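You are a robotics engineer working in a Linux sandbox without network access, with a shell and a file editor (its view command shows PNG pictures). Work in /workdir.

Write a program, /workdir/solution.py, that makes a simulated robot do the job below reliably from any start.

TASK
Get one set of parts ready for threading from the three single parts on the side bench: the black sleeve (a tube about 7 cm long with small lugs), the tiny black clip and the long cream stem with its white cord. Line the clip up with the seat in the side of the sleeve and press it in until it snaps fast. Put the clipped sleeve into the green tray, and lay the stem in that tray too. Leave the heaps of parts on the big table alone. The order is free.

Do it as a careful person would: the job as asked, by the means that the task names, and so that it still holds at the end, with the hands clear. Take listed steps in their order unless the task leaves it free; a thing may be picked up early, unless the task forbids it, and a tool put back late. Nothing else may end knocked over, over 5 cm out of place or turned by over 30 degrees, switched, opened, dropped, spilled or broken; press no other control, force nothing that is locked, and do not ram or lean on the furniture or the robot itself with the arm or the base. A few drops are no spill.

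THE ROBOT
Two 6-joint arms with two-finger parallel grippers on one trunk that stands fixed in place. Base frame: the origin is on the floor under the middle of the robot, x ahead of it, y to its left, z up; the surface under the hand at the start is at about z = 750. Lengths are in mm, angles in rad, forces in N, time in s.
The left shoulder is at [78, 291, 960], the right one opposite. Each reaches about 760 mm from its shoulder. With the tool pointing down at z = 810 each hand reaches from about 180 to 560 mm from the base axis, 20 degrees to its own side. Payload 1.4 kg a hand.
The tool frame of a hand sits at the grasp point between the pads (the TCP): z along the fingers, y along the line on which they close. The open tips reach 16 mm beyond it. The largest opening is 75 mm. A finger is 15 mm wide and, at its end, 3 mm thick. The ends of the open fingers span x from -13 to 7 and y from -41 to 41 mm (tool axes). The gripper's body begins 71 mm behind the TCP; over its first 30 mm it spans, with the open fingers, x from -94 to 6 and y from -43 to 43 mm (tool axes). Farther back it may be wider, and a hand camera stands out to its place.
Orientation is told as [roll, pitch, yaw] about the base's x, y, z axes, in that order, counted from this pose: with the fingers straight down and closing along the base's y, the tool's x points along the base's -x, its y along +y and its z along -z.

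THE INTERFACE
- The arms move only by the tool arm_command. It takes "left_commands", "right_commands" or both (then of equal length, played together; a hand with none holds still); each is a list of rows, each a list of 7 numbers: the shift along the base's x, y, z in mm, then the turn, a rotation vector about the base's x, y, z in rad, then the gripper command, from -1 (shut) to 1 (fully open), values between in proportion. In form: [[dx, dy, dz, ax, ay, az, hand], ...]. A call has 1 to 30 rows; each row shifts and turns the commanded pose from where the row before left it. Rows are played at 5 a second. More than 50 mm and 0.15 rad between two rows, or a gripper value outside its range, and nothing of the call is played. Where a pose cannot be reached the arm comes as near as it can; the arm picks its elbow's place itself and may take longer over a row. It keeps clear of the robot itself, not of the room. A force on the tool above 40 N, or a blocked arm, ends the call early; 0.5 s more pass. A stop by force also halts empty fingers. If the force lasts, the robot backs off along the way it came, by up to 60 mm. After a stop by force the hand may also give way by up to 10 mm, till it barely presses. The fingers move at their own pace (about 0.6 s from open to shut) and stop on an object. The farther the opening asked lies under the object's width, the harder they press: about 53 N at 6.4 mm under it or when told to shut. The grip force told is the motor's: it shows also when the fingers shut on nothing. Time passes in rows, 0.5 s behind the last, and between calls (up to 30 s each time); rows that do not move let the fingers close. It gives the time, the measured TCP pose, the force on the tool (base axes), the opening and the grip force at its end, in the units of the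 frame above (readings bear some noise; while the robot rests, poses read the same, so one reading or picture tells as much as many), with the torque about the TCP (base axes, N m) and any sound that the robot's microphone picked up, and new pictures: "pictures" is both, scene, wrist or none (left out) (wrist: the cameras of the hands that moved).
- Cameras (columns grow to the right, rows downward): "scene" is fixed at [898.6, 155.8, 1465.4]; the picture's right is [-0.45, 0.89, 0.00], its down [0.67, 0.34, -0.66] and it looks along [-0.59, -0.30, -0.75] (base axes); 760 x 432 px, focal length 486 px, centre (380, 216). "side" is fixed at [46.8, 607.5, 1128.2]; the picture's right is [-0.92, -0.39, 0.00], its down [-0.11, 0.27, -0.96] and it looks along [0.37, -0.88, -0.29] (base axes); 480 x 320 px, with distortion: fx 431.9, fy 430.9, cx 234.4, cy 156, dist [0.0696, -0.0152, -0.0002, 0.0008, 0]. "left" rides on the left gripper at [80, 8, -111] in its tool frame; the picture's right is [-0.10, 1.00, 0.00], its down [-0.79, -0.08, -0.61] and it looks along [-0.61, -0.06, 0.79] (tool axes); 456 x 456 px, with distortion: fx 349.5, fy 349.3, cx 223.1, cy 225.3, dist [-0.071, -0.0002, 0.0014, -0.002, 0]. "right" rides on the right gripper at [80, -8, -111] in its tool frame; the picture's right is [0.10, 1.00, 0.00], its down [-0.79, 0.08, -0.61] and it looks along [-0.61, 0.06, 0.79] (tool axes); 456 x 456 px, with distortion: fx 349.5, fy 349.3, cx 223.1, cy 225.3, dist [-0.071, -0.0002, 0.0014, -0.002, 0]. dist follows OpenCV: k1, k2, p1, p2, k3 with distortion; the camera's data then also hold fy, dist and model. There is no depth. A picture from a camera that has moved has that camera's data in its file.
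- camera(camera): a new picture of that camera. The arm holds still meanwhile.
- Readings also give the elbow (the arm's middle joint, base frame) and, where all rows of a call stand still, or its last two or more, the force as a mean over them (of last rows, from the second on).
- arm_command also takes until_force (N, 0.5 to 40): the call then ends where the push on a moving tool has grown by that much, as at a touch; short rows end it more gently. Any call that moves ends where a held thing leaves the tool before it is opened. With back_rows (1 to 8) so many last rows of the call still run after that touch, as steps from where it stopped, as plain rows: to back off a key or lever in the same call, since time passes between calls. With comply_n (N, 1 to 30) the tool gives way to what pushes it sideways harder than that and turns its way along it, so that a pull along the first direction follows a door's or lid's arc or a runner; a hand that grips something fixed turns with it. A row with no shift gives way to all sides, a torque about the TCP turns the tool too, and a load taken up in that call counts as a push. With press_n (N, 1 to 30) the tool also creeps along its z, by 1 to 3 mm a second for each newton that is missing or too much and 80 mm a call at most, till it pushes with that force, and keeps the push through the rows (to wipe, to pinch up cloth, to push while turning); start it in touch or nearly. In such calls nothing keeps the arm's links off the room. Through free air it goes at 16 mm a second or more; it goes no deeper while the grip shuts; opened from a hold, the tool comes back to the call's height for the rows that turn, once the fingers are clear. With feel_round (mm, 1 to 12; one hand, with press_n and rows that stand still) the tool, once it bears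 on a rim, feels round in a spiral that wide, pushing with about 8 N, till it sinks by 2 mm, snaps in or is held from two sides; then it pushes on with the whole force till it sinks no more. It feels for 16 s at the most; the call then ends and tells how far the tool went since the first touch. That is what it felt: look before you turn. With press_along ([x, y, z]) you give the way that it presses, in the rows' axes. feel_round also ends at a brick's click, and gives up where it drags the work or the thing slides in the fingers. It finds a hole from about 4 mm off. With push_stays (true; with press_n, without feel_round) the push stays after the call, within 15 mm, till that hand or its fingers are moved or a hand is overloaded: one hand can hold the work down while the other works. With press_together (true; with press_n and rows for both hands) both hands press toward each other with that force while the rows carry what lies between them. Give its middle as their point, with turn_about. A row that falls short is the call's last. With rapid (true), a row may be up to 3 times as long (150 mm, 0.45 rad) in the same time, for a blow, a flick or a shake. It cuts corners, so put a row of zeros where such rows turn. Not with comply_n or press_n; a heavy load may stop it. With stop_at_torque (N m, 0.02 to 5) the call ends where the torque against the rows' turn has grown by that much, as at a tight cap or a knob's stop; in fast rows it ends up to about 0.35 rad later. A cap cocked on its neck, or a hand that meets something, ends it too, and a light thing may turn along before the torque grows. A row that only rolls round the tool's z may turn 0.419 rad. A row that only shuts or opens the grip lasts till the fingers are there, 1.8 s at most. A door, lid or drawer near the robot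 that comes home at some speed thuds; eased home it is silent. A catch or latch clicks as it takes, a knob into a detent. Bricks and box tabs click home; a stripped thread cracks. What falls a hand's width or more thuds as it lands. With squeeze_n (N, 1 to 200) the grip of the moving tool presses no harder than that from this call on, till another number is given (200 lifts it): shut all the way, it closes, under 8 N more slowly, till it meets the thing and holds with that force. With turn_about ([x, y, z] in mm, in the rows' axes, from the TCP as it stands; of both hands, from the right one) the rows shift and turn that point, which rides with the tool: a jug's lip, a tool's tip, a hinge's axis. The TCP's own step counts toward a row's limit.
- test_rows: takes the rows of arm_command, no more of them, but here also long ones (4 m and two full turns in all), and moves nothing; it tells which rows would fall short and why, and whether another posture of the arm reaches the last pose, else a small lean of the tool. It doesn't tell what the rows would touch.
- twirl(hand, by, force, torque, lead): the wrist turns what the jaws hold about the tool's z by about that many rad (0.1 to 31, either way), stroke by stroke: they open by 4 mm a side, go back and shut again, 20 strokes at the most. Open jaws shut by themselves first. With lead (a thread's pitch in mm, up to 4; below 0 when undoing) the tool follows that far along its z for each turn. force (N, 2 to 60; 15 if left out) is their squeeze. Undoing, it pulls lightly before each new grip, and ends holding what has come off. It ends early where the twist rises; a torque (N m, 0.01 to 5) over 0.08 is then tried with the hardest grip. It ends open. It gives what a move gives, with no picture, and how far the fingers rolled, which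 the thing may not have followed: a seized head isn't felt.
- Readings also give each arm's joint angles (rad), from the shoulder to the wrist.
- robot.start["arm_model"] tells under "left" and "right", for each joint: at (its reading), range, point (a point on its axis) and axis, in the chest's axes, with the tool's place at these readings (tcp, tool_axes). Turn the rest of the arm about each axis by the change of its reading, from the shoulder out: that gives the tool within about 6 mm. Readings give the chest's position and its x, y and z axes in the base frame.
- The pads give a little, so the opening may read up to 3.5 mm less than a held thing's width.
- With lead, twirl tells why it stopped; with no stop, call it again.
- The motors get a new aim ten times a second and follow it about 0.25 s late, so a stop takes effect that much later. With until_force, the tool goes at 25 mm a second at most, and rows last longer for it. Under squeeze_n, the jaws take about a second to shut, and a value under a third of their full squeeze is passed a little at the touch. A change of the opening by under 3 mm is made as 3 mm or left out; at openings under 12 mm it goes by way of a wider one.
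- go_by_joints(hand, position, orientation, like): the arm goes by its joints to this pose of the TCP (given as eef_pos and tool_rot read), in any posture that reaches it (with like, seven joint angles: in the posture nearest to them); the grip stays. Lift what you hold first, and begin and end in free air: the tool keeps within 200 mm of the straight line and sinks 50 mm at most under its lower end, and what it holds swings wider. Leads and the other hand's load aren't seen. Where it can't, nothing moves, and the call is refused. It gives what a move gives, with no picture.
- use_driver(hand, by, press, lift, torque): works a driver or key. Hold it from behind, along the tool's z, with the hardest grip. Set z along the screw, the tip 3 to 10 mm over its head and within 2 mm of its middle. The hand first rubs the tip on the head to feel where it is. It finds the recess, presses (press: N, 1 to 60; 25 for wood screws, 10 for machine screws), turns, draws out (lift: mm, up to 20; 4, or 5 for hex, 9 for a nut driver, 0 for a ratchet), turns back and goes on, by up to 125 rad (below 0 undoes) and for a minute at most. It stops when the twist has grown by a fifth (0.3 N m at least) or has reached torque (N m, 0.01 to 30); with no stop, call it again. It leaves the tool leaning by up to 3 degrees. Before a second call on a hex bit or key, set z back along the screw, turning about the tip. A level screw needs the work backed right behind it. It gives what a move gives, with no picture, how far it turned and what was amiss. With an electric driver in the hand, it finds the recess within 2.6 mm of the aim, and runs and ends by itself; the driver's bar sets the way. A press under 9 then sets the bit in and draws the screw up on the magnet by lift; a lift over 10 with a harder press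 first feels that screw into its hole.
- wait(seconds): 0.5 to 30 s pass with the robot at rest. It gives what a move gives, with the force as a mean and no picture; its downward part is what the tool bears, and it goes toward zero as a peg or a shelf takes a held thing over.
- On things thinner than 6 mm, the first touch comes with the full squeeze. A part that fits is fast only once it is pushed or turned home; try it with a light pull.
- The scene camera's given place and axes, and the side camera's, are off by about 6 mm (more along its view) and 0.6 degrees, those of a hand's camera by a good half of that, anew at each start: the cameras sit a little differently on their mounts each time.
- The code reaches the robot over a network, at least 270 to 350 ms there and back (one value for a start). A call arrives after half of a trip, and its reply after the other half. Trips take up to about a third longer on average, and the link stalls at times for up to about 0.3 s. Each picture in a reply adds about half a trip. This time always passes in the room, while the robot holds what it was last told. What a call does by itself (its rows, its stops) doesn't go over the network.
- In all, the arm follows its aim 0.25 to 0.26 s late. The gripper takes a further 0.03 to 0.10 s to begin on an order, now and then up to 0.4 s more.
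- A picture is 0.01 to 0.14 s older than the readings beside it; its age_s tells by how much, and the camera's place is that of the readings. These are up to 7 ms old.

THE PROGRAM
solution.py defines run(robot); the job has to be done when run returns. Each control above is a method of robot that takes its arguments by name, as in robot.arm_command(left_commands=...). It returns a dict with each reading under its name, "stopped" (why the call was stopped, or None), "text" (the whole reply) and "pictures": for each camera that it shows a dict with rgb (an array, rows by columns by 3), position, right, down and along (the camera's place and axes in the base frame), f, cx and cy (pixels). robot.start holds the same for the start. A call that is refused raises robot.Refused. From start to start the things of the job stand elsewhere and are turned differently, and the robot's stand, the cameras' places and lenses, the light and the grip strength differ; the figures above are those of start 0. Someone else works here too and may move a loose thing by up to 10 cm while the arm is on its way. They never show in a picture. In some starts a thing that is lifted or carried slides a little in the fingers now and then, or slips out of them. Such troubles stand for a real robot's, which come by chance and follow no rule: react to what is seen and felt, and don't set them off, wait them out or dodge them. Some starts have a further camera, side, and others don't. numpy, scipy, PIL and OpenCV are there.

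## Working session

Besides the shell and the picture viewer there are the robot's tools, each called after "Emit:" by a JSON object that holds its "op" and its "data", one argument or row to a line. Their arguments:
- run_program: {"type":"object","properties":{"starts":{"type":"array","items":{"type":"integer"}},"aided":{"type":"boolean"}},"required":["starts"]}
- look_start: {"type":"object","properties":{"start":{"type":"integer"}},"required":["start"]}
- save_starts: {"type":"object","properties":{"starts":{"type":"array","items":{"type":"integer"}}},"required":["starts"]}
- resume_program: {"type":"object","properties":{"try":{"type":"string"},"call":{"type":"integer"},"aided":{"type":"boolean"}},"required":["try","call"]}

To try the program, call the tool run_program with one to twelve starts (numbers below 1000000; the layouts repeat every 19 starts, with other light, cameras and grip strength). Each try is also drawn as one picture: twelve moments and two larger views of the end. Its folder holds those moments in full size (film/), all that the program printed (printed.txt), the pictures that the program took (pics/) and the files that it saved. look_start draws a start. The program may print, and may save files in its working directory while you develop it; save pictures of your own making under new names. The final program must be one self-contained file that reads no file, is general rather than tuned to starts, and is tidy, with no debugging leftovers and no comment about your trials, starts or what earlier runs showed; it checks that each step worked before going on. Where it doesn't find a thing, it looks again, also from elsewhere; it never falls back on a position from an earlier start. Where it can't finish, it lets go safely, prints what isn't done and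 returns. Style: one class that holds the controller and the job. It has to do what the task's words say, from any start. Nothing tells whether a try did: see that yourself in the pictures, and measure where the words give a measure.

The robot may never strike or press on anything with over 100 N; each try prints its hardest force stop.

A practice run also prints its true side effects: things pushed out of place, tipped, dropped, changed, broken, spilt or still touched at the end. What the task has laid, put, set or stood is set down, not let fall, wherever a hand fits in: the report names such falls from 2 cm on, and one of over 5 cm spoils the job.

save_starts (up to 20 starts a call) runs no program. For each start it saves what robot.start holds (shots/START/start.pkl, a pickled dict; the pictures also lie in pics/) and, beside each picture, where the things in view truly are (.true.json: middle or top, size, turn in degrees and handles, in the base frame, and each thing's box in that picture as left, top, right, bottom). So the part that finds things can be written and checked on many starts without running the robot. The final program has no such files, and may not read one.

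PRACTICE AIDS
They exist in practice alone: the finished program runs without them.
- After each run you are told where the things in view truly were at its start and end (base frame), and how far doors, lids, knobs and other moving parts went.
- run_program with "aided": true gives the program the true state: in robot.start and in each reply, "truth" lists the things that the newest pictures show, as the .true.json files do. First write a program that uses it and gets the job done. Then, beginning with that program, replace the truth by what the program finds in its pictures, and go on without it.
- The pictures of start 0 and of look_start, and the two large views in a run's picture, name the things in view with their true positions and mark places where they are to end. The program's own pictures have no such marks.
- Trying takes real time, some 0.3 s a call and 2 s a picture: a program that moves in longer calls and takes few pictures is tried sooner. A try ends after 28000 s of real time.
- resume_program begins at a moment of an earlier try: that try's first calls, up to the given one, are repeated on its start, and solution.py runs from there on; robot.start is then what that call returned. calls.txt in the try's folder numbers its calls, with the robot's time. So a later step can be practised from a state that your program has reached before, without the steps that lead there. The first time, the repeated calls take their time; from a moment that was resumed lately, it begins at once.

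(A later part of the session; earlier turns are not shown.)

```bash
cd /workdir && cat src/see.py
```

```text
# ---------------------------------------------------------------- pictures

def make_view(picture):
    """A picture with its camera model and the colour measures that tell the things apart."""
    u, _, vt = np.linalg.svd(np.array([picture["right"], picture["down"], picture["along"]], float).T)
    matrix = np.array([[picture["f"], 0, picture["cx"]],
                       [0, picture.get("fy", picture["f"]), picture["cy"]], [0, 0, 1]], float)
    rgb = cv2.GaussianBlur(np.asarray(picture["rgb"], np.float32), (0, 0), 0.6)
    r, g, b = np.log(cv2.GaussianBlur(rgb, (0, 0), 0.8) + 8).transpose(2, 0, 1)
    return SimpleNamespace(
        eye=np.array(picture["position"], float), axes=u @ vt, matrix=matrix,
        lens=np.array(picture.get("dist", [0] * 5), float), size=np.array(rgb.shape[1::-1]), hidden=[],
        rgb=rgb, warm=rgb @ np.float32([1, 0.2, -0.35]), orange=rgb @ np.float32([1, 0, -0.8]),
        yellow=2 * g - r - b, green=(g - r > 0.06) & (g - b > 0.1),
        wood=(r - g > 0.12) & (g - b > 0.08))


def project(view, points):
    q = (np.atleast_2d(points) - view.eye) @ view.axes
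    x, y = (q[:, :2] / np.maximum(q[:, 2:], 5)).T.clip(-1.5, 1.5)
    k1, k2, p1, p2, k3 = view.lens
    r = x * x + y * y
    bent = np.c_[x * k + 2 * p1 * x * y + p2 * (r + 2 * x * x), y * k + p1 * (r + 2 * y * y) + 2 * p2 * x * y]
    return bent * np.diag(view.matrix)[:2] + view.matrix[:2, 2]


def on_plane(view, pixels, z):
    flat = cv2.undistortPoints(np.array(pixels, float).reshape(-1, 1, 2), view.matrix, view.lens)[:, 0]
    rays = np.c_[flat, np.ones(len(flat))] @ view.axes.T
    return view.eye + rays * ((z - view.eye[2]) / np.minimum(rays[:, 2:], -1e-3))


def silhouette(view, parts):
    mask = np.zeros(view.size[::-1], np.uint8)
    for part in parts:
        cv2.fillConvexPoly(mask, cv2.convexHull(project(view, part).round().astype(np.int32)), 1)
    return mask


def disc(diameter):
    return cv2.getStructuringElement(cv2.MORPH_ELLIPSE, (int(diameter) | 1,) * 2)


def grown(mask, pixels):
    return cv2.dilate(mask.astype(np.uint8), disc(2 * pixels + 1)) > 0


def pixels_per_mm(view):
    return view.matrix[0, 0] / max(view.eye[2] - TABLE, 100)


def patches(view, mask, z, whole=False):
    """The mask's connected patches that have wood round them, measured on a level plane."""
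    count, labels, stats, _ = cv2.connectedComponentsWithStats(mask.astype(np.uint8))
    for k in range(1, count):
        left, top, width, height, area = stats[k]
        if area < 5 or (whole and min(left, top, *(view.size - (left + width, top + height))) < 2):
            continue
        window = np.s_[max(top - 8, 0):top + height + 8, max(left - 8, 0):left + width + 8]
        own = labels[window] == k
        ring = grown(own, 6) & ~grown(own, 3)
        if view.wood[window][ring].mean() < 0.55:
            continue
        rows, columns = np.nonzero(labels == k)
        points = on_plane(view, np.c_[columns, rows], z)
        spread, directions = np.linalg.eigh(np.cov(points[:, :2].T))
        yield SimpleNamespace(
            points=points, middle=points.mean(0), yaw=np.arctan2(directions[1, 1], directions[0, 1]),
            length=np.sqrt(12 * spread[1]), width=np.sqrt(12 * max(spread[0], 0)), pixels=(rows, columns))


def find_black_parts(view):
    """Poses at which the picture may show the sleeve and the clip, the likeliest first."""
    shade = view.orange / np.maximum(
        cv2.morphologyEx(view.orange, cv2.MORPH_CLOSE, disc(34 * pixels_per_mm(view))), 10)
    mask = (shade < 0.58) & ~grown(silhouette(view, view.hidden) | view.green, 2)
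    found = {"sleeve": [], "clip": []}
    for patch in patches(view, mask, TABLE + 5, whole=True):
        for name, length, width, z in (("sleeve", 72, 20, SLEEVE_RADIUS), ("clip", 12, 8.5, CLIP_HEIGHT / 2)):
            misfit = (np.hypot(np.log(patch.length / length), 0.7 * np.log((patch.width + 1) / (width + 1)))
                      + 0.5 * shade[patch.pixels].min())
            if misfit < (0.45 if name == "sleeve" else 0.8):
                middle = on_plane(view, project(view, patch.middle), TABLE + z)[0]
                found[name].append((misfit, np.r_[middle, 0, 0, patch.yaw]))
    return {name: [pose for _, pose in sorted(hits, key=lambda hit: hit[0])] for name, hits in found.items()}


def sample(view, image, points):
    """The image's values where the picture shows these points; zero beyond its edges."""
    pixels = project(view, points.reshape(-1, 3))
    return map_coordinates(image, pixels.T[::-1], float, order=1).reshape(points.shape[:-1])


def breadth(view, ends):
    """A measure of how broad a bright stretch is near the first of its two ends."""
    pose = stem_pose(ends)
    across = np.outer(np.linspace(-12, 12, 49), heading(pose[5] + np.pi / 2))
    profile = sample(view, view.rgb[..., 1], stretch(pose, 3, 25)[:, None] + across).mean(0)
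    return np.maximum(profile - max(profile[:3].mean(), profile[-3:].mean()), 0).sum()


def find_stems(view):
    """The ends of each straight cream-coloured stretch, the broader end first; the longest first."""
    scale = pixels_per_mm(view)
    yellow = cv2.GaussianBlur(view.yellow, (0, 0), max(0.5, scale))
    excess = cv2.morphologyEx(yellow, cv2.MORPH_TOPHAT, disc(22 * scale))
    mask = (excess > 0.07) & ~grown(silhouette(view, view.hidden) | view.green, 3)
    stems = []
    for patch in patches(view, mask, TABLE + 4):
        if 40 < patch.length < 260 and patch.width < min(18, patch.length / 4):
            along = (patch.points - patch.middle) @ heading(patch.yaw)
            ends = patch.middle + np.outer([along.min(), along.max()], heading(patch.yaw))
            stems.append(max((ends, ends[::-1]), key=lambda either: breadth(view, either)))
    return sorted(stems, key=lambda ends: -np.linalg.norm(ends[1] - ends[0]))


def find_trays(view):
    """The pose of the tray in a list, if the picture shows at least one end of it."""
    mask = cv2.morphologyEx(view.green.astype(np.uint8), cv2.MORPH_OPEN, disc(5))
    count, labels, stats, _ = cv2.connectedComponentsWithStats(mask)
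    shown = silhouette(view, view.hidden) == 0
    fits = []
    for k in 1 + np.argsort(-stats[1:, cv2.CC_STAT_AREA])[:2]:
        rows, columns = np.nonzero(labels == k)
        points = on_plane(view, np.c_[columns, rows], TABLE + 0.8 * TRAY_HEIGHT)[::7, :2]
        for yaw in np.arange(0, np.pi, np.pi / 24):
            axes = turn(yaw * UP)[:2, :2]
            low, high = (points @ axes).min(0) + TRAY_HALF, (points @ axes).max(0) - TRAY_HALF
            for middle in itertools.product(*zip(low, high)):
                guess = np.r_[axes @ middle, TABLE + 2, 0, 0, yaw]
                covered = (silhouette(view, placed(TRAY, guess)) > 0) & shown
                fits.append((np.count_nonzero(covered & (labels == k))
                             / np.count_nonzero(covered | (labels == k)), guess))
    overlap, guess = max(fits, key=lambda fit: fit[0], default=(0, None))
    if overlap < 0.75:
        return []
    pose, score = fit_tray(view, guess, 25)
    return [pose] if score > 0.3 else []


def fit_tray(view, guess, reach):
    image = 200 - 160 * cv2.GaussianBlur(view.green.astype(np.float32), (0, 0), 1.0)
    return fit_outline(view, image, lambda pose: placed(TRAY, pose), guess, (30, 30, 3, 0, 0, 0.1),
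                       reach, step=4)


def tray_is_at(view, pose):
    """Whether the picture shows next to no green outside this pose of the tray, and no wood inside."""
    figure, margin = silhouette(view, placed(TRAY, pose)) > 0, 14 * pixels_per_mm(view)
    brown = (view.orange > 0.5 * view.rgb[..., 0]) & ~grown(silhouette(view, view.hidden), 4)
    wrong = (view.green & ~grown(figure, margin)) | (brown & ~grown(~figure, margin))
    wrong = cv2.morphologyEx(wrong.astype(np.uint8), cv2.MORPH_OPEN, disc(5))
    return wrong.sum() <= 0.03 * figure.sum()


def clutter(view):
    """Where the picture shows something other than wood or the tray, the thin white cord included."""
    blue = view.rgb[..., 2]
    thin = cv2.morphologyEx(blue, cv2.MORPH_TOPHAT, disc(7)) > 0.17 * blue
    return grown((thin | ~view.wood) & ~grown(view.green, 3), 4)


def tray_contents(view, tray):
    """The names of the things that the picture shows inside the tray."""
    opening = silhouette(view, placed([rounded_plate(*(TRAY_HALF - 4), 16, TRAY_HEIGHT)], tray)) > 0
    opening &= silhouette(view, view.hidden) == 0
    if not (opening & view.green).any():
        return set()
    red, green, _ = (view.rgb / np.median(view.rgb[opening & view.green], 0)).transpose(2, 0, 1)
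    names = set()
    for name, mask, least in (("sleeve", green < 0.5, 40), ("stem", red > 1.5, 120)):
        count, labels = cv2.connectedComponents(grown(mask & opening & ~view.green, 1).astype(np.uint8))
        for k in range(1, count):
            points = on_plane(view, np.argwhere(labels == k)[:, ::-1], TABLE)
            if np.linalg.norm(np.ptp(points, axis=0)) > least:
                names.add(name)
    return names


def grain(view):
    """The fine pattern of the wood, and where the picture shows it well."""
    level = np.log(view.rgb.sum(2) + 20)
    pattern = level - cv2.GaussianBlur(level, (0, 0), 5)
    usable = ~grown(~view.wood | (silhouette(view, view.hidden) > 0), 12)
    return (128 + 1200 * pattern).clip(0, 255).astype(np.uint8), usable


def fit_tilt(first, second):
    """The turn that sets two views right, from how the table's grain moves between them, or None."""
    (pattern, usable), (other, other_usable) = grain(first), grain(second)
    rows, columns = np.indices(pattern.shape)
    ground = on_plane(first, np.c_[columns.ravel(), rows.ravel()], TABLE)
    lookup = project(second, ground).astype(np.float32).reshape(*pattern.shape, 2)
    usable &= cv2.remap(other_usable.astype(np.uint8), lookup, None, cv2.INTER_NEAREST) > 0
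    usable &= np.linalg.norm(ground - first.eye, axis=1).reshape(pattern.shape) < 2 * (first.eye[2] - TABLE)
    other = cv2.remap(other, lookup, None, cv2.INTER_LINEAR)
    marks = cv2.goodFeaturesToTrack(pattern, 400, 0.002, 9, blockSize=9,
                                    mask=cv2.erode(usable.astype(np.uint8), disc(21), borderValue=0))
    if marks is None:
        return None
    there = cv2.calcOpticalFlowPyrLK(pattern, other, marks, None, winSize=(25, 25), maxLevel=2)[0]
    back = cv2.calcOpticalFlowPyrLK(other, pattern, there, None, winSize=(25, 25), maxLevel=2)[0]
    sure = np.linalg.norm(back - marks, axis=2)[:, 0] < 0.5
    if sure.sum() < 25:
        return None
    rays = on_plane(first, marks[sure], TABLE) - first.eye
    pixels = project(second, on_plane(first, there[sure], TABLE))
    spread = np.array([0.08, 0.08, 8, 0.01, 0.01, 0.01, 0.07, 0.07, 0.07])

    def misfit(values):
        x = values * spread
        normal = turn((x[0], x[1], 0)) @ UP
        points = rays * ((TABLE + x[2] - first.eye[2]) / (rays @ normal))[:, None]
        moved = (points - turn(x[6:]) @ (second.eye - first.eye)) @ turn(x[3:6]) + second.eye
        return np.r_[(project(second, moved) - pixels).ravel(), 0.3 * values]

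    fit = least_squares(misfit, np.zeros(9), loss="soft_l1", f_scale=1)
    fit = least_squares(misfit, fit.x, loss="cauchy", f_scale=0.3)
    if (np.hypot(*fit.fun[:-9].reshape(-1, 2).T) < 0.7).sum() < 25:
        return None
    return -(fit.x * spread)[[0, 1, 8]]


def outside(polygon, pixels):
    """How far each pixel lies outside a convex polygon."""
    edges = np.roll(polygon, -1, 0) - polygon
    normals = np.c_[edges[:, 1], -edges[:, 0]] / np.maximum(np.hypot(*edges.T), 1e-9)[:, None]
    return (pixels @ normals.T - (normals * polygon).sum(1)).max(1)


def outline(view, parts, step):
    """Visible samples of the parts' common outline: two corner numbers, a blend and the normal."""
    pixels = [project(view, part) for part in parts]
    hulls = [cv2.convexHull(p.astype(np.float32), returnPoints=False)[:, 0] for p in pixels]
    polygons = [p[hull] for p, hull in zip(pixels, hulls)]
    covers = [cv2.convexHull(project(view, part).astype(np.float32))[:, 0] for part in view.hidden]
    samples, first = [], 0
    for polygon, hull, part in zip(polygons, hulls, parts):
        edges = np.roll(polygon, -1, 0) - polygon
        lengths = np.hypot(*edges.T)
        marks = np.r_[0, np.cumsum(lengths)]
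        arc = np.arange(step / 2, marks[-1], step)
        i = np.searchsorted(marks, arc) - 1
        blend = (arc - marks[i]) / lengths[i]
        at = polygon[i] + edges[i] * blend[:, None]
        normals = np.c_[edges[i, 1], -edges[i, 0]] / lengths[i, None]
        seen = ((at > 4) & (at < view.size - 5)).all(1)
        for other in polygons:
            if other is not polygon:
                seen &= (outside(other, at) > 0) & (outside(other, at + 2 * normals) > 0.5)
        for cover in covers:
            seen &= (outside(cover, at) > 2.5) & (outside(cover, at + 3 * normals) > 2.5)
        samples.append(np.c_[first + hull[i], first + np.roll(hull, -1)[i], blend, normals][seen])
        first += len(part)
    samples = np.vstack(samples)
    return samples[:, 0].astype(int), samples[:, 1].astype(int), samples[:, 2:3], samples[:, 3:]


def nearest_edges(image, at, normals, reach):
    """Distance along each normal to the best dark-to-bright edge, and that edge's strength."""
    steps = np.arange(-reach - 1, reach + 1.01, 0.5)
    profile = 0
    for side in (-0.7, 0, 0.7):
        p = (at + side * normals[:, ::-1] * (-1, 1))[:, None] + steps[:, None] * normals[:, None]
        profile = profile + map_coordinates(image, [p[..., 1], p[..., 0]], order=1, mode="nearest") / 3
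    slope, steps = profile[:, 2:] - profile[:, :-2], steps[1:-1]
    merit = slope / np.sqrt(np.maximum(profile[:, 1:-1], 0) + 40) * np.exp(-0.3 * (steps / reach) ** 2)
    i = np.argmax(merit[:, 1:-1], 1) + 1
    before, peak, after = (slope[np.arange(len(at)), i + k] for k in (-1, 0, 1))
    between = 0.5 * (before - after) / np.minimum(before - 2 * peak + after, -1e-6)
    return steps[i] + 0.5 * between.clip(-1, 1), peak


def fit_outline(view, image, shape, guess, spread, reach, step=1.5, keep=None):
    """Fit the parameters of shape to a dark figure's edges; gives them and the share that fits.

    spread is how far each parameter may be off the guess, reach how many pixels the outline may be.
    """
    guess, spread = np.array(guess, float), np.array(spread, float)
    free, x = np.nonzero(spread)[0], guess.copy()
    for radius in [r for r in (40, 25, 16, 12, 8, 5, 3, 2, 2) if r <= reach]:
        a, b, blend, normals = outline(view, shape(x), step)

        def pixels(values):
            corners = np.vstack(shape(values))
            return project(view, corners[a] * (1 - blend) + corners[b] * blend)

        if len(a) and keep:
            kept = keep(pixels(x))
            a, b, blend, normals = a[kept], b[kept], blend[kept], normals[kept]
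        if len(a) < 8:
            return guess, 0.0
        at = pixels(x)
        gaps, strength = nearest_edges(image, at, normals, radius)
        trust = ((strength - 2) / 8).clip(0, 1)
        slopes = np.array([((pixels(x + 1e-3 * np.diag(spread)[j]) - at) * normals).sum(1) * 1e3 for j in free]).T
        move = np.zeros(len(free))
        for softness in (radius, radius / 2, radius / 3, max(radius / 5, 0.5), max(radius / 5, 0.5)):
            weight = 1.5 * trust / (1 + ((gaps - slopes @ move) / softness) ** 2) ** 2
            move = np.linalg.solve(slopes.T @ (slopes * weight[:, None]) + np.eye(len(free)),
                                   slopes.T @ (weight * gaps) - (x - guess)[free] / spread[free])
        x[free] += move * spread[free]
    return x, float(np.mean((abs(gaps - slopes @ move) < 1) * trust))


def fit_part(view, name, guess, reach):
    """Fit the sleeve or the clip as it lies; the clip is too small to tell its own height."""
    shape, depth, roll = (SLEEVE, 3, 0.05) if name == "sleeve" else (CLIP, 0, 0)
    pose, score = fit_outline(view, view.warm, lambda pose: placed(shape, pose), guess,
                              (10, 10, depth, roll, 0, 0.2), reach)
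    if name == "sleeve":
        pose[:3] += (view.eye - pose[:3]) * BLUR_DEPTH / (view.eye[2] - pose[2])
    return pose, score / FAIR_FIT[name]


def dark_stretch(view, origin, direction, reach):
    """Where along a line the wood is hidden by something: from and to, counted from origin."""
    steps = np.arange(-reach, reach, 0.1)
    profile = sample(view, view.orange, origin + np.outer(steps, direction))
    slope = profile[8:] - profile[:-8]
    return steps[4 + slope.argmin()], steps[4 + slope.argmax()]


def near_tips(pixels):
    return pixels[:, 1] < pixels[:, 1].min() + 38
```

```bash
cd /workdir && cat src/ctl.py
```

```text
# ---------------------------------------------------------------- the robot and its job

class Setback(Exception):
    """A step did not work out; the job lets go, looks again and tries anew."""


class Job:
    """Drives the two arms, one at a time, through the job.

    Places are those of the point between the fingertips; axes are the tool's true axes.
    """

    def __init__(self, robot):
        self.robot = robot
        self.state = robot.start
        self.sounds = []
        self.arms = []
        for name in HANDS:
            self.arm = self.describe_arm(name, robot.start["arm_model"][name])
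            self.arm.aim = self.read_pose()
            self.arms.append(self.arm)
        self.mistakes = []
        self.view = None
        self.tray = None
        self.tray_home = None
        self.clip_in_seat = False

    # ------------------------------------------------------------ readings and kinematics

    def describe_arm(self, name, model):
        chest = np.array(self.state["chest position"], float)
        chest_axes = np.array(self.state["chest axes"], float)
        hinges = np.array(model["axis"], float)[JOINTS] @ chest_axes
        u, _, vt = np.linalg.svd((np.array(model["tool_axes"], float) @ chest_axes).T)
        return SimpleNamespace(
            name=name, zero=np.array(model["at"])[JOINTS], limits=np.array(model["range"])[JOINTS],
            pivots=np.array(model["point"])[JOINTS] @ chest_axes + chest,
            hinges=hinges / np.linalg.norm(hinges, axis=1)[:, None],
            tcp=np.array(model["tcp"]) @ chest_axes + chest, tool=u @ vt,
            grip=1.0, lead=np.zeros(6), rising=np.zeros(6),
            tilt=np.zeros(3), fingers=np.zeros(3), measured_at=None, taken_at=None)

    def reading(self, name):
        return np.array(self.state[f"{self.arm.name}_{name}"], float)

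    def read_pose(self):
        return self.reading("eef_pos"), axes_of(np.r_[0, 0, 0, self.reading("tool_rot")]) @ FINGERS_DOWN

    def bearing(self, point):
        x, y, _ = point - self.arm.pivots[0]
        return np.arctan2(y, x)

    def tilt_at(self, point):
        """The turn from the tool's axes as read to its true axes; it goes round with the shoulder."""
        return turn(turn(self.bearing(point) * UP) @ self.arm.tilt)

    def pose(self):
        tcp, axes = self.read_pose()
        axes = self.tilt_at(tcp) @ axes
        return tcp + axes @ (TIP + self.arm.fingers), axes

    def as_read(self, tip, axes):
        tcp = tip - axes @ (TIP + self.arm.fingers)
        return tcp, self.tilt_at(tcp).T @ axes

    def kinematics(self, angles):
        """The TCP, the tool's axes and the Jacobian at these joint angles."""
        arm, rotation, shift, joints = self.arm, np.eye(3), np.zeros(3), []
        for pivot, hinge, own in zip(arm.pivots, arm.hinges, turn(arm.hinges * (angles - arm.zero)[:, None])):
            joints.append((rotation @ pivot + shift, rotation @ hinge))
            shift = shift + rotation @ (pivot - own @ pivot)
            rotation = rotation @ own
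        tcp = rotation @ arm.tcp + shift
        pivots, hinges = np.transpose(joints, (1, 0, 2))
        return tcp, rotation @ arm.tool, np.c_[np.cross(hinges, tcp - pivots), hinges].T

    def reaches(self, tip, axes, spare=10):
        """Whether the arm can take this pose, with some reach and joint travel to spare."""
        arm = self.arm
        tcp, axes = self.as_read(tip + spare * heading(self.bearing(tip)), axes)
        swing, roll = self.bearing(tcp), wrap(yaw_and_lean(axes)[0] - self.bearing(tcp))
        angles = np.r_[swing * arm.hinges[0, 2], 0.6, 1.5, 1.0, np.pi / 2, roll * arm.hinges[5, 2]]
        for _ in range(25):
            at, now, jacobian = self.kinematics(angles)
            step = np.linalg.lstsq(jacobian, np.r_[tcp - at, turn_between(now, axes)], rcond=1e-7)[0]
            if abs(step).max() < 1e-3:
                return bool((angles > arm.limits[:, 0] + 0.05).all() and (angles < arm.limits[:, 1] - 0.05).all())
            angles += step * min(1, 0.4 / abs(step).max())
        return False

    def leaned(self, pose, grip):
        """The hand's pose for holding a thing in the air, leaned outward about it as far as reach demands."""
        tip, axes = in_hand(pose, grip)
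        for angle in np.arange(0, 1.25, 0.1):
            lean = turn(angle * heading(self.bearing(tip) - np.pi / 2))
            hand = pose[:3] + lean @ (tip - pose[:3]), lean @ axes
            if self.reaches(*hand, 25):
                return hand
        raise Setback("the arm cannot lift so high")

    # ------------------------------------------------------------ motion

    def play(self, path, **options):
        """Lead the commanded pose through the (TCP, axes) of path, one row for each."""
        arm, rows = self.arm, []
        for tcp, axes in path:
            shift, spin = np.round(tcp - arm.aim[0], 1), np.round(turn_between(arm.aim[1], axes), 3)
            arm.aim = arm.aim[0] + shift, turn(spin) @ arm.aim[1]
            rows.append(np.r_[shift, spin, arm.grip].tolist())
        for first in range(0, len(rows), 30):
            self.state = self.robot.arm_command(**{f"{arm.name}_commands": rows[first:first + 30]}, **options)
            self.sounds += re.findall(r"heard: (.*)", self.state["text"])
            if self.state["stopped"] or "out of reach" in self.state["text"]:
                arm.aim = self.read_pose()
                raise Setback(f"the {arm.name} arm stopped: {self.state['stopped'] or 'out of reach'}")

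    def lead(self):
        """How far the command is ahead of the tool: a shift and a turn."""
        (tcp, axes), aim = self.read_pose(), self.arm.aim
        return np.r_[aim[0] - tcp, turn_between(axes, aim[1])]

    def aim_for(self, tip, axes, lead):
        return led(self.as_read(tip, axes), lead)

    def line(self, start, end, step):
        """Even rows from one commanded pose to another, turning the way that the wrist can."""
        ends = []
        for tcp, axes in (start, end):
            yaw, lean = yaw_and_lean(axes)
            ends.append(np.r_[tcp, self.bearing(tcp) + wrap(yaw - self.bearing(tcp)), lean])
        change = ends[1] - ends[0]
        count = int(max(np.linalg.norm(change[:3]) / step, (abs(change[3]) + np.linalg.norm(change[4:])) / 0.12)) + 1
        return [(p[:3], attitude(p[3], p[4:])) for p in np.linspace(*ends, count + 1)[1:]]

    def move(self, tip, axes=None, step=25, free=True, tolerance=None):
        """Go straight to a pose; with a tolerance, correct till the fingertips are that near."""
        axes = self.pose()[1] if axes is None else axes
        for _ in range(4):
            self.play(self.line(self.arm.aim, self.aim_for(tip, axes, self.arm.lead), step))
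            if free:
                self.arm.lead = self.lead()
            if tolerance is None or np.linalg.norm(self.pose()[0] - tip) < tolerance:
                break

    def travel(self, tip, axes, height=CRUISE, tolerance=6):
        """Go to a pose by way of a safe height."""
        here = self.pose()[0]
        height = max(height, min(here[2], tip[2]))
        if here[2] < height - 8:
            self.move(np.r_[here[:2], height])
        if tip[2] < height - 8:
            self.move(np.r_[tip[:2], height], axes, step=35)
        self.move(tip, axes, step=35, tolerance=tolerance)

    def hold(self, lead):
        """Bring the command to this lead over the tool, which friction keeps where it is."""
        self.play(self.line(self.arm.aim, led(self.read_pose(), lead), 12))

    def rise(self, height):
        """Lift straight off: all joints are first brought to the verge of moving."""
        tcp, axes = led(self.read_pose(), self.arm.rising)
        self.play(self.line(self.arm.aim, (tcp, axes), 25) + self.line((tcp, axes), (tcp + height * UP, axes), 8))
        self.arm.lead = self.arm.rising = self.lead()

    def stroke(self, shift, axes):
        """Rise and come straight down again, to end shifted by this much and turned to these axes.

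        Small moves stick in the joints; strokes that all run alike end where they are aimed.
        """
        end = self.arm.aim[0] + shift
        askew = turn_between(self.pose()[1], axes)
        turned = turn(askew * (abs(askew) > (0.015, 0.015, 0.03))) @ self.arm.aim[1]
        self.rise(15)
        aside = (end + 25 * UP + 8 * heading(self.bearing(end) + np.pi / 2), turned)
        self.play(self.line(self.arm.aim, aside, 25) + [aside]
                  + [(end + height * UP, turned) for height in (25, 25, 19, 14, 10, 7, 4.5, 2.5, 1, 0)])

    def touch_down(self, floor):
        """Lower the hand till it, or what it holds, meets a floor at about this fingertip height."""
        tip, axes = self.pose()
        for depth in range(6, 40, 6):
            self.move(np.r_[tip[:2], floor - depth], axes, step=4, free=False)
            if self.pose()[0][2] > floor - depth + 4:
                return self.hold(self.arm.lead)
        raise Setback("the hand felt no floor")

    def set_gap(self, gap):
        grip = round(2 * gap / FULL_GAP - 1, 3)
        if grip != self.arm.grip:
            self.arm.grip = grip
            self.play([self.arm.aim] * 4)

    def park(self):
        """Put the arm beside the work, where it hides nothing."""
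        tip = np.r_[self.arm.pivots[0][:2], PARK_HEIGHT] + (150, 0, 0)
        if np.linalg.norm(self.pose()[0] - tip) > 40:
            self.travel(tip, attitude(0), tolerance=None)

    # ------------------------------------------------------------ looking

    def look(self):
        """A picture from the hand's camera, placed truly and with the fingers marked as hiding."""
        view = make_view(self.robot.camera(camera=self.arm.name)["pictures"][self.arm.name])
        tcp = self.reading("eef_pos")
        tilt, (tip, axes), gap = self.tilt_at(tcp), self.pose(), float(self.reading("finger_gap"))
        view.eye, view.axes = tcp + tilt @ (view.eye - tcp), tilt @ view.axes
        view.hidden = [(part - TIP) @ axes.T + tip for part in fingertips(gap) + finger_roots(gap)]
        return view

    def overview(self):
        return make_view(self.robot.camera(camera="scene")["pictures"]["scene"])

    def measure_hand(self):
        """Over bare wood, with open fingers: find the hand's true tilt and its fingertips in the picture."""
        tip, axes = self.pose()
        views = [self.look()]
        for way in (axes[:, 1], axes[:, 0]):
            self.move(tip - way * np.copysign(40, way @ heading(self.bearing(tip))), axes)
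            views.append(self.look())
        tilts = [tilt for pair in itertools.combinations(views, 2) if (tilt := fit_tilt(*pair)) is not None]
        view, (here, now), shape = views[-1], self.pose(), fingertips(self.reading("finger_gap"))
        view.hidden = []
        offset, score = fit_outline(view, view.warm, lambda x: [(part - TIP + x) @ now.T + here for part in shape],
                                    np.zeros(3), (3, 3, 3), 16, keep=near_tips)
        if tilts:
            self.arm.tilt = self.arm.tilt + turn(-self.bearing(tip) * UP) @ np.mean(tilts, 0)
        if score > 0.6:
            self.arm.fingers = self.arm.fingers + offset
        if tilts and score > 0.6:
            self.arm.measured_at = tip
        self.log("hand", np.degrees(tilts), np.degrees(self.arm.tilt), offset, score)
        self.move(tip, axes)
```

```bash
cd /workdir && cat src/job.py
```

```text
    def log(self, *a, **k):
        pass

    def outlooks(self):
        """Pictures of the bench: first the scene camera's, then the hands' from above."""
        for self.arm in self.arms:
            self.park()
        yield self.overview()
        for self.arm in self.arms:
            inward = -np.sign(self.arm.pivots[0][1])
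            for swing in (1.0, 0.5, 0.0):
                tip = np.r_[self.arm.pivots[0][:2], PARK_HEIGHT] + 340 * heading(inward * swing)
                self.travel(tip, attitude(inward * swing), tolerance=None)
                self.set_gap(FULL_GAP)
                yield self.look()
            self.park()

    def search(self, name, find):
        """The first thing that find gives within reach, but for places that proved wrong before."""
        for self.view in self.outlooks():
            for found in find(self.view):
                place = found.ravel()[:2]
                distance = min(np.linalg.norm(place - arm.pivots[0][:2]) for arm in self.arms)
                doubted = not self.view.hidden and any(np.linalg.norm(place - wrong) < 15
                                                       for thing, wrong in self.mistakes if thing == name)
                if distance < 750 and place[0] > 190 and not doubted:
                    self.log("search", name, found)
                    return found
        self.mistakes.clear()
        raise Setback(f"the {name} is nowhere to be seen")

    def search_part(self, name):
        return self.search(name, lambda view: find_black_parts(view)[name])

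    def recognise(self, view, name, expected):
        """The pose of the sleeve or the clip in a hand's picture, or None."""
        guesses = sorted(find_black_parts(view)[name], key=lambda pose: np.linalg.norm(pose[:2] - expected[:2]))
        turns, reach = ((0, np.pi), 16) if name == "sleeve" else (np.arange(4) * np.pi / 4, 5)
        for guess in guesses[:3] + [expected]:
            pose, score = max((fit_part(view, name, guess + (0, 0, 0, 0, 0, angle), reach) for angle in turns),
                              key=lambda fit: fit[1])
            self.log("recognise", name, pose=pose, score=score, view=view)
            if score > 1 and np.linalg.norm(pose[:2] - expected[:2]) < 150:
                return pose
        return None

    def track(self, view, name, pose):
        """Fit a thing anew that was seen close by a moment ago."""
        for reach in (8, 16):
            fitted, score = fit_part(view, name, pose, reach)
            self.log("track", name, pose=fitted, score=score, view=view)
            if score > 1:
                return fitted
        raise Setback(f"the {name} has gone from its place")

    def hover(self, place, axes):
        """With open fingers, get a picture of a place from above; the hand is measured on the way."""
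        above = np.r_[place[:2], CRUISE] - 15 * axes[:, 0]
        for _ in range(12):
            if not self.reaches(above, axes, 20):
                above -= 10 * heading(self.bearing(above))
        self.travel(above, axes)
        self.set_gap(FULL_GAP)
        if self.arm.measured_at is None or np.linalg.norm(above - self.arm.measured_at) > 160:
            self.measure_hand()
        return self.look()

    def locate(self, name, guess):
        """Go and look where the sleeve or the clip is thought to lie; gives its pose as the hand sees it."""
        axes = self.grip_for(guess)[1]
        if axes is None or name == "clip":
            axes = attitude(self.bearing(guess[:3]))
        pose = self.recognise(self.hover(guess, axes), name, guess)
        if pose is None:
            self.mistakes.append((name, guess[:2]))
            raise Setback(f"the {name} is not where it seemed to be")
        return pose

    # ------------------------------------------------------------ choosing poses

    def strain(self, tip, axes):
        """A cost for how far the arm has to stretch and twist to take a pose."""
        twist = abs(wrap(np.arctan2(-axes[1, 0], -axes[0, 0]) - self.bearing(tip)))
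        stretched = np.linalg.norm(tip + axes @ (WRIST - TIP) - self.arm.pivots[1])
        return max(stretched, 300) + 4 * max(stretched - 470, 0) + 30 * twist + 2000 * max(twist - 1.8, 0)

    def grip_for(self, pose):
        """The cost and the axes of the arm's best upright pose along the sleeve or the clip."""
        options = [(self.strain(pose[:3], axes) + 300 * (not clears_tray(pose[:3], axes, self.tray)), axes)
                   for axes in (attitude(pose[5]), attitude(pose[5] + np.pi))
                   if self.reaches(pose[:3], axes) and self.reaches(pose[:3] + 35 * UP, axes)]
        return min(options, key=lambda option: option[0], default=(np.inf, None))

    def plan_carry(self, pose, grips, rests, tray=None):
        """The cost of the arm's best way to take a thing to one of the rests, then that grip and that rest.

        The hand has to stay off the walls of the tray, if its pose is given.
        """
        def feasible(options):
            rated = [(cost, self.strain(*in_hand(at, grip)), grip, at) for cost, grip, at in options]
            for cost, strain, grip, at in sorted(rated, key=lambda option: option[0] + option[1]):
                tip, axes = in_hand(at, grip)
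                if (strain < 800 and (tray is None or clears_tray(tip, axes, tray))
                        and self.reaches(tip + 55 * UP, axes) and self.reaches(tip, axes)):
                    yield cost + strain, grip, at

        plans = []
        for cost, grip, _ in itertools.islice(feasible((cost, grip, pose) for cost, grip in grips), 40):
            plans += itertools.islice(feasible((cost + more, grip, rest) for more, rest in rests), 1)
        cost, grip, rest = min(plans, key=lambda plan: plan[0], default=(np.inf, None, None))
        return cost, (grip, rest)

    def choose_arm(self, plan):
        """Take the arm whose plan costs least, park the other, and give that plan without its cost."""
        plans = [plan() for self.arm in self.arms]
        best = int(np.argmin([cost for cost, _ in plans]))
        if np.isinf(plans[best][0]):
            raise Setback("neither arm can reach")
        self.arm = self.arms[1 - best]
        self.park()
        self.arm = self.arms[best]
        return plans[best][1]

    def along(self, pose):
        """Upright axes along a thing, turned as little as possible from the present ones."""
        yaw = yaw_and_lean(self.pose()[1])[0]
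        return attitude(yaw + wrap(pose[5] - yaw, np.pi))

    # ------------------------------------------------------------ taking and setting down

    def holds(self):
        return self.arm.grip == -1 and self.reading("finger_gap") > 1.8

    def clasp(self, name, least, most):
        """Shut the fingers and check that they hold something of the right width."""
        self.arm.taken_at = self.pose()
        self.set_gap(0)
        self.log("clasp", name, self.reading("finger_gap"), self.arm.taken_at[0])
        if not least < self.reading("finger_gap") < most:
            raise Setback(f"the fingers missed the {name}")

    def set_down(self, tip, axes, gap):
        """Lower what the hand holds till it rests, let go and lift the hand clear."""
        self.move(tip + 14 * UP, axes, step=8, tolerance=5)
        if not self.holds():
            raise Setback("the fingers have lost their load")
        self.touch_down(tip[2])
        self.set_gap(gap)
        self.rise(25)
        self.move(np.r_[tip[:2], CRUISE - 20], axes)

    def let_go(self):
        """After a setback: put back what the hand holds, or else just open it, and lift it clear."""
        def put_back():
            tip, axes = self.arm.taken_at
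            self.travel(tip + 14 * UP, axes, max(tip[2] + 25, min(self.pose()[0][2], CRUISE)))
            self.set_down(tip, axes, 30)

        def put_down():
            self.touch_down(min(self.pose()[0][2], TABLE + 30))

        def withdraw():
            self.set_gap(max(self.reading("finger_gap"), 30))
            self.move(self.pose()[0] + 45 * UP)

        for step in (put_back, put_down, withdraw):
            if step is withdraw or self.holds():
                with contextlib.suppress(Setback, self.robot.Refused):
                    step()

    # ------------------------------------------------------------ tray and stem

    def check_tray(self):
        if not tray_is_at(self.overview(), self.tray):
            raise Setback("the tray has been moved")

    def carry_tray(self, goals):
        """Lift the tray by its wall and set it down at the best of the goals."""
        grip, goal = self.choose_arm(lambda: self.plan_carry(self.tray, TRAY_GRIPS, goals))
        view = self.hover(*in_hand(self.tray, grip))
        seen, score = fit_tray(view, self.tray, 40)
        self.log("tray", grip, seen - self.tray, score, goal - self.tray)
        if score < 0.3 or np.linalg.norm(seen[:2] - self.tray[:2]) > 45 or not tray_is_at(view, seen):
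            raise Setback("the tray is not where it seemed to be")
        seen[2] = TABLE
        tip, axes = in_hand(seen, grip)
        self.set_gap(45)
        self.move(tip + 35 * UP, axes, step=12, tolerance=4)
        self.move(tip, axes, step=10, tolerance=4)
        self.check_tray()
        self.clasp("tray", 1.8, 9)
        if self.tray_home is None:
            self.tray_home = self.tray
        self.move(tip + 22 * UP, axes, step=6, tolerance=5)
        tip, axes = in_hand(seen + goal - self.tray, grip)
        self.move(tip + 22 * UP, axes, step=10)
        self.set_down(tip, axes, 45)

    def places_aside(self, stem):
        """Places on bare wood, with their costs, where the tray frees the stem and can take it."""
        floor = np.array(list(itertools.product(range(-175, 176, 5), range(-105, 106, 5), [0])), float)
        taken, places = clutter(self.view) - UNSEEN, []
        for angle in np.arange(16) * np.pi / 8:
            for distance in range(20, 220, 10):
                goal = self.tray + np.r_[distance * heading(self.tray[5] + angle), 0, 0, 0]
                if box_distance(stretch(stem, 0, STEM_LENGTH), goal, TRAY_HALF).min() > 35:
                    points = placed([floor], goal)[0]
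                    points = points[box_distance(points, self.tray, TRAY_HALF) > 12]
                    places.append((3 * distance + 3 * (sample(self.view, taken, points) + UNSEEN).sum(), goal))
                    break
        return [(cost + min(self.plan_carry(stem, STEM_GRIPS, stem_rests(goal), goal)[0] for self.arm in self.arms) / 4,
                 goal) for cost, goal in sorted(places, key=lambda place: place[0])[:6]]

    def stow_stem(self):
        """Lay the stem in the tray; if the tray stands on it, that is set aside first."""
        stem = stem_pose(self.search("stem", find_stems))
        if box_distance(stretch(stem, -20, STEM_LENGTH), self.tray, TRAY_HALF).min() < 12:
            return self.carry_tray(self.places_aside(stem))
        for _ in range(3):
            grip, rest = self.choose_arm(lambda: self.plan_carry(stem, STEM_GRIPS, stem_rests(self.tray), self.tray))
            self.log("stem plan", grip, rest)
            axes = attitude(stem[5] + grip[4])
            view = self.hover(max(stretch(stem, 5, 195), key=lambda point: point @ axes[:, 0]), axes)
            expected, stem = stem, self.stem_near(view, stem, 170)
            if np.linalg.norm(stem[:2] - expected[:2]) < 35 and abs(wrap(stem[5] - expected[5])) < 0.25:
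                break
        else:
            raise Setback("the stem does not stay in its place")
        self.take_stem(stem, grip)
        self.lay_stem(stem, rest, grip)

    def stem_near(self, view, expected, least):
        """The pose of a stretch of the stem in a hand's picture, at least this long."""
        for ends in find_stems(view):
            apart = np.linalg.norm(stretch(expected, 0, STEM_LENGTH) - ends.mean(0), axis=1).min()
            self.log("stem", ends, apart)
            if np.linalg.norm(ends[1] - ends[0]) > least and apart < 120:
                return stem_pose(ends)
        self.mistakes.append(("stem", expected[:2]))
        raise Setback("the stem is not where it seemed to be")

    def take_stem(self, stem, grip):
        tip, axes = in_hand(stem, grip)
        self.set_gap(34)
        self.travel(tip + 30 * UP, axes, CRUISE - 20)
        seen = self.stem_near(self.look(), stem, 50)
        aside, askew = local(tip, seen)[1], wrap(seen[5] - stem[5], np.pi)
        if abs(aside) > 25 or abs(askew) > 0.25:
            raise Setback("the stem has gone from its place")
        tip, axes = tip - aside * axes_of(seen)[:, 1], turn(askew * UP) @ axes
        self.move(tip + 14 * UP, axes, step=8, tolerance=5)
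        self.touch_down(TABLE)
        self.hold((self.arm.lead + self.arm.rising) / 2)
        self.clasp("stem", 3.5, 13)

    def lay_stem(self, stem, rest, grip):
        """Lift the stem till the cord hangs free, and bring it down head first: the cord trails into the tray."""
        x, y, _ = local(rest[:3], self.tray)
        entry = in_tray(self.tray, -x, -np.copysign(15, y), CORD_FREE - TABLE, 0, rest[5] - self.tray[5])
        low = rest + np.r_[12 * heading(rest[5]) + 55 * UP, 0, 0, 0]
        self.rise(25)
        for pose in (stem + (0, 0, 60, 0, 0, 0), stem + (0, 0, 190, 0, 0, 0), entry):
            self.move(*self.leaned(pose, grip), step=20)
        self.check_tray()
        self.move(*self.leaned(0.4 * entry + 0.6 * low, grip), step=15)
        self.move(*in_hand(low, grip), step=12, tolerance=8)
        self.move(*in_hand(rest + np.r_[12 * heading(rest[5]) + 25 * UP, 0, 0, 0], grip), step=10)
        self.set_down(*in_hand(rest, grip), 26)

    def return_tray(self):
        yaw = self.tray[5] + wrap(self.tray_home[5] - self.tray[5], np.pi)
        self.carry_tray([(0, np.r_[self.tray_home[:5], yaw])])

    # ------------------------------------------------------------ clip and sleeve

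    def come_over(self, name, pose, height, travel_height=CRUISE):
        """Bring the fingertips over the sleeve or the clip and along it; gives its pose from there."""
        for _ in range(3):
            axes = self.grip_for(pose)[1]
            if axes is None:
                raise Setback(f"the {name} is out of reach")
            self.travel(pose[:3] + height * UP - 8 * axes[:, 0], axes, travel_height)
            expected, pose = pose, self.recognise(self.look(), name, pose)
            if pose is None:
                break
            if np.linalg.norm(pose[:2] - expected[:2]) < 20 and abs(wrap(pose[5] - expected[5], np.pi)) < 0.3:
                return pose
        raise Setback(f"the {name} has gone from its place")

    def pick_clip(self, clip):
        """Grip the clip a little above its foot; gives the foot's place in the tool's axes."""
        clip = self.come_over("clip", clip, 32)
        self.set_gap(20)
        self.move(clip[:3] + 9 * UP, self.along(clip), step=6)
        view = self.look()
        clip = self.track(view, "clip", clip)
        upright = self.along(clip)
        self.stroke(clip[:3] + 5 * UP - self.pose()[0], upright)
        self.arm.lead = self.lead()
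        self.touch_down(TABLE)
        table = self.pose()[0][2]
        self.log("table", table)
        clip[:3] = on_plane(view, project(view, clip[:3]), table + CLIP_HEIGHT / 2)[0]
        shift = (CLIP_FOOT + 0.5) * UP
        for _ in range(10):
            self.stroke(shift, upright)
            clip = self.track(self.look(), "clip", clip)
            tip, axes = self.pose()
            error = tip - np.r_[clip[:2], table + CLIP_FOOT]
            self.log("pick", error @ axes * (1, 1, -1), np.degrees(turn_between(axes, self.along(clip))))
            if (abs(error @ axes) < (1.8, 2.5, 0.6)).all():
                break
            shift = -0.7 * error
        else:
            raise Setback("the fingers would not settle at the clip")
        self.hold(0.7 * self.lead() + 0.3 * self.arm.rising)
        self.clasp("clip", 5, 8.5)
        foot = max(self.pose()[0][2] - table, 0)
        self.rise(25)
        return self.clip_in_hand(foot)

    def clip_in_hand(self, foot):
        """Measure the held clip in the slit between the fingers, with wood behind it."""
        view, (tip, axes), gap = self.look(), self.pose(), self.reading("finger_gap")
        far, near = dark_stretch(view, tip + (foot - CLIP_HEIGHT) * axes[:, 2], axes[:, 0], 14)
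        self.log("in hand", far, near, foot, gap)
        if not (5 < gap < 8.5 and 7 < near - far < 16):
            raise Setback("the clip is not rightly in the fingers")
        return np.array([far + 5.2, 0, foot])

    def line_up(self, sleeve, foot, tolerance):
        """Set the clip's foot, at this place in the tool's axes, onto the seat; gives the sleeve's pose."""
        def error_now():
            tip, axes = self.pose()
            return tip + axes @ foot - sleeve[:3] - axes_of(sleeve) @ SEAT

        shift, height, touching = 9 * UP - error_now(), 5.5, False
        for count in range(16):
            self.stroke(shift, self.along(sleeve))
            view, (tip, axes) = self.look(), self.pose()
            view.hidden.append((CLIP[0] + foot - (0, 0, CLIP_HEIGHT / 2)) @ axes.T + tip)
            sleeve = self.track(view, "sleeve", sleeve)
            error = raw = error_now()
            if touching:
                ray = tip - view.eye
                error = error - ray * (error[2] - 0.4) / ray[2]
            aligned = (abs(error @ axes)[:2] < tolerance).all()
            self.log("seat", touching, error @ turn(sleeve[5] * UP), raw[2], np.degrees(turn_between(axes, self.along(sleeve))), self.reading("force")[2], np.sign(-axes[:,0]@heading(sleeve[5])))
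            if touching and aligned:
                return sleeve
            if touching:
                shift = -0.6 * error * (1, 1, 0)
                continue
            self.arm.lead = self.lead()
            shift = (height * UP - error) * (0.7 if count else 1)
            if aligned and abs(error[2] - height) < 2.5:
                shift[2], touching = -1.5 - error[2], True
        raise Setback("the hand would not line up with the seat")

    def press(self):
        """Press straight down, harder and harder, till a snap is heard; then ease off."""
        start, tip, heard = self.arm.aim, self.pose()[0], len(self.sounds)
        for force in range(6, 28, 3):
            jacobian = self.kinematics(self.reading("joint angles")[JOINTS])[2]
            lead = jacobian @ (jacobian.T @ np.r_[-force * UP, 0, 0, 0] / STIFFNESS)
            self.play(self.line(self.arm.aim, led(start, lead), 4))
            way = self.pose()[0] - tip
            self.log("push", force, way, self.reading("force"))
            if len(self.sounds) > heard or np.linalg.norm(way[:2]) > 3 or way[2] < -7:
                break
        self.play(self.line(self.arm.aim, start, 6))
        self.rise(25)

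    def clip_is_fast(self):
        """Whether the last thing heard of the clip was that it snapped in, not that it popped out."""
        return re.findall("snap|pop", " ".join(self.sounds))[-1:] == ["snap"]

    def snap_clip(self):
        sleeve, clip = self.search_part("sleeve"), self.search_part("clip")
        if all(np.isinf(self.grip_for(sleeve)[0] + self.grip_for(clip)[0]) for self.arm in self.arms):
            return self.carry_sleeve(sleeve, self.places_on_table(clip))
        self.choose_arm(lambda: (max(self.grip_for(sleeve)[0], self.grip_for(clip)[0]), None))
        sleeve, clip = self.locate("sleeve", sleeve), self.locate("clip", clip)
        foot = self.pick_clip(clip)
        sleeve = self.line_up(self.come_over("sleeve", sleeve, 32, TABLE + 35), foot, (1.0, 1.0))
        self.hold((self.arm.lead + self.arm.rising) / 2)
        self.set_gap(25)
        self.rise(12)
        self.set_gap(0)
        self.log("after", "open")
        self.line_up(sleeve, np.array([0, 0, CLIP_HEIGHT]), (1.5, 0.9))
        self.press()
        self.look()
        self.log("after", "press")
        if not self.clip_is_fast():
            raise Setback("the clip did not snap")

    def places_on_table(self, near):
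        """Poses for the sleeve on bare wood between the arms, with costs that grow with the way to near."""
        bare, around = ~clutter(self.view), box(range(-50, 51, 10), range(-50, 51, 10), (0,))
        spots = [np.array([x, y, TABLE + SLEEVE_RADIUS]) for x in range(260, 421, 40) for y in range(-200, 201, 40)]
        return [(2000 + 3 * np.linalg.norm(spot[:2] - near[:2]), np.r_[spot, 0, 0, yaw])
                for spot in spots
                if box_distance(spot, self.tray, TRAY_HALF) > 120 and sample(self.view, bare, spot + around).all()
                for yaw in np.arange(4) * np.pi / 2]

    def stow_sleeve(self):
        """Put the sleeve on a free spot of the tray's floor, or else nearer to it for the other arm."""
        free, around = ~grown(~self.view.green, 3), box(range(-40, 41, 5), range(-20, 21, 5), (-SLEEVE_RADIUS,))
        rests = [(cost + 3000 * (1 - sample(self.view, free, placed([around], rest)[0]).mean()), rest)
                 for cost, rest in sleeve_rests(self.tray)]
        self.carry_sleeve(self.search_part("sleeve"), rests + self.places_on_table(self.tray))

    def carry_sleeve(self, sleeve, rests):
        """Take the sleeve by its thick end and set it down at the best of the rests."""
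        self.choose_arm(lambda: (self.plan_carry(sleeve, SLEEVE_GRIPS, rests, self.tray)[0], None))
        sleeve = self.locate("sleeve", sleeve)
        grip, rest = self.plan_carry(sleeve, SLEEVE_GRIPS, rests, self.tray)[1]
        if grip is None:
            raise Setback("the sleeve is out of reach")
        self.log("sleeve plan", grip, rest)
        tip, axes = in_hand(sleeve, grip)
        self.set_gap(40)
        self.travel(tip + 35 * UP, axes)
        tip, axes = in_hand(self.track(self.look(), "sleeve", sleeve) * (1, 1, 1, 0, 0, 1), grip)
        self.move(tip + 18 * UP, axes, step=8, tolerance=3)
        self.move(tip + 4 * UP, axes, step=5)
        self.touch_down(TABLE)
        self.hold((self.arm.lead + self.arm.rising) / 2)
        self.clasp("sleeve", 11, 24)
        self.rise(25)
        tip, axes = in_hand(rest, grip)
        self.travel(tip + 55 * UP, axes, tip[2] + 60)
        self.check_tray()
        self.set_down(tip, axes, 32)

    # ------------------------------------------------------------ the job

    def left_to_do(self):
        """Look at the tray and list the steps that are not done, each with what it would bring about."""
        self.tray = self.search("tray", find_trays)
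        self.tray[2] = TABLE
        if self.tray_home is not None and np.linalg.norm(self.tray[:2] - self.tray_home[:2]) < 20:
            self.tray_home = None
        inside = tray_contents(self.view, self.tray)
        steps = {self.stow_stem: "stem" not in inside and "the stem is not in the tray",
                 self.return_tray: self.tray_home is not None and "the tray is not back in its place",
                 self.snap_clip: not self.clip_is_fast() and "the clip is not fast in the sleeve",
                 self.stow_sleeve: "sleeve" not in inside and "the sleeve is not in the tray"}
        return {step: lack for step, lack in steps.items() if lack}

    def work(self):
        tries, left = collections.Counter(), {None: "the tray was not found"}
        for _ in range(30):
            try:
                left = self.left_to_do()
                self.log("left", *left.values())
                steps = [step for step in left if tries[step] < 6
                         and (step != self.stow_sleeve or self.clip_is_fast())]
                if not steps:
                    break
                tries[steps[0]] += 1
                steps[0]()
            except (Setback, self.robot.Refused) as setback:
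                print(f"Setback: {setback}.")
                self.let_go()
        print("Not done: " + "; ".join(left.values()) + "." if left else "Done.")
```

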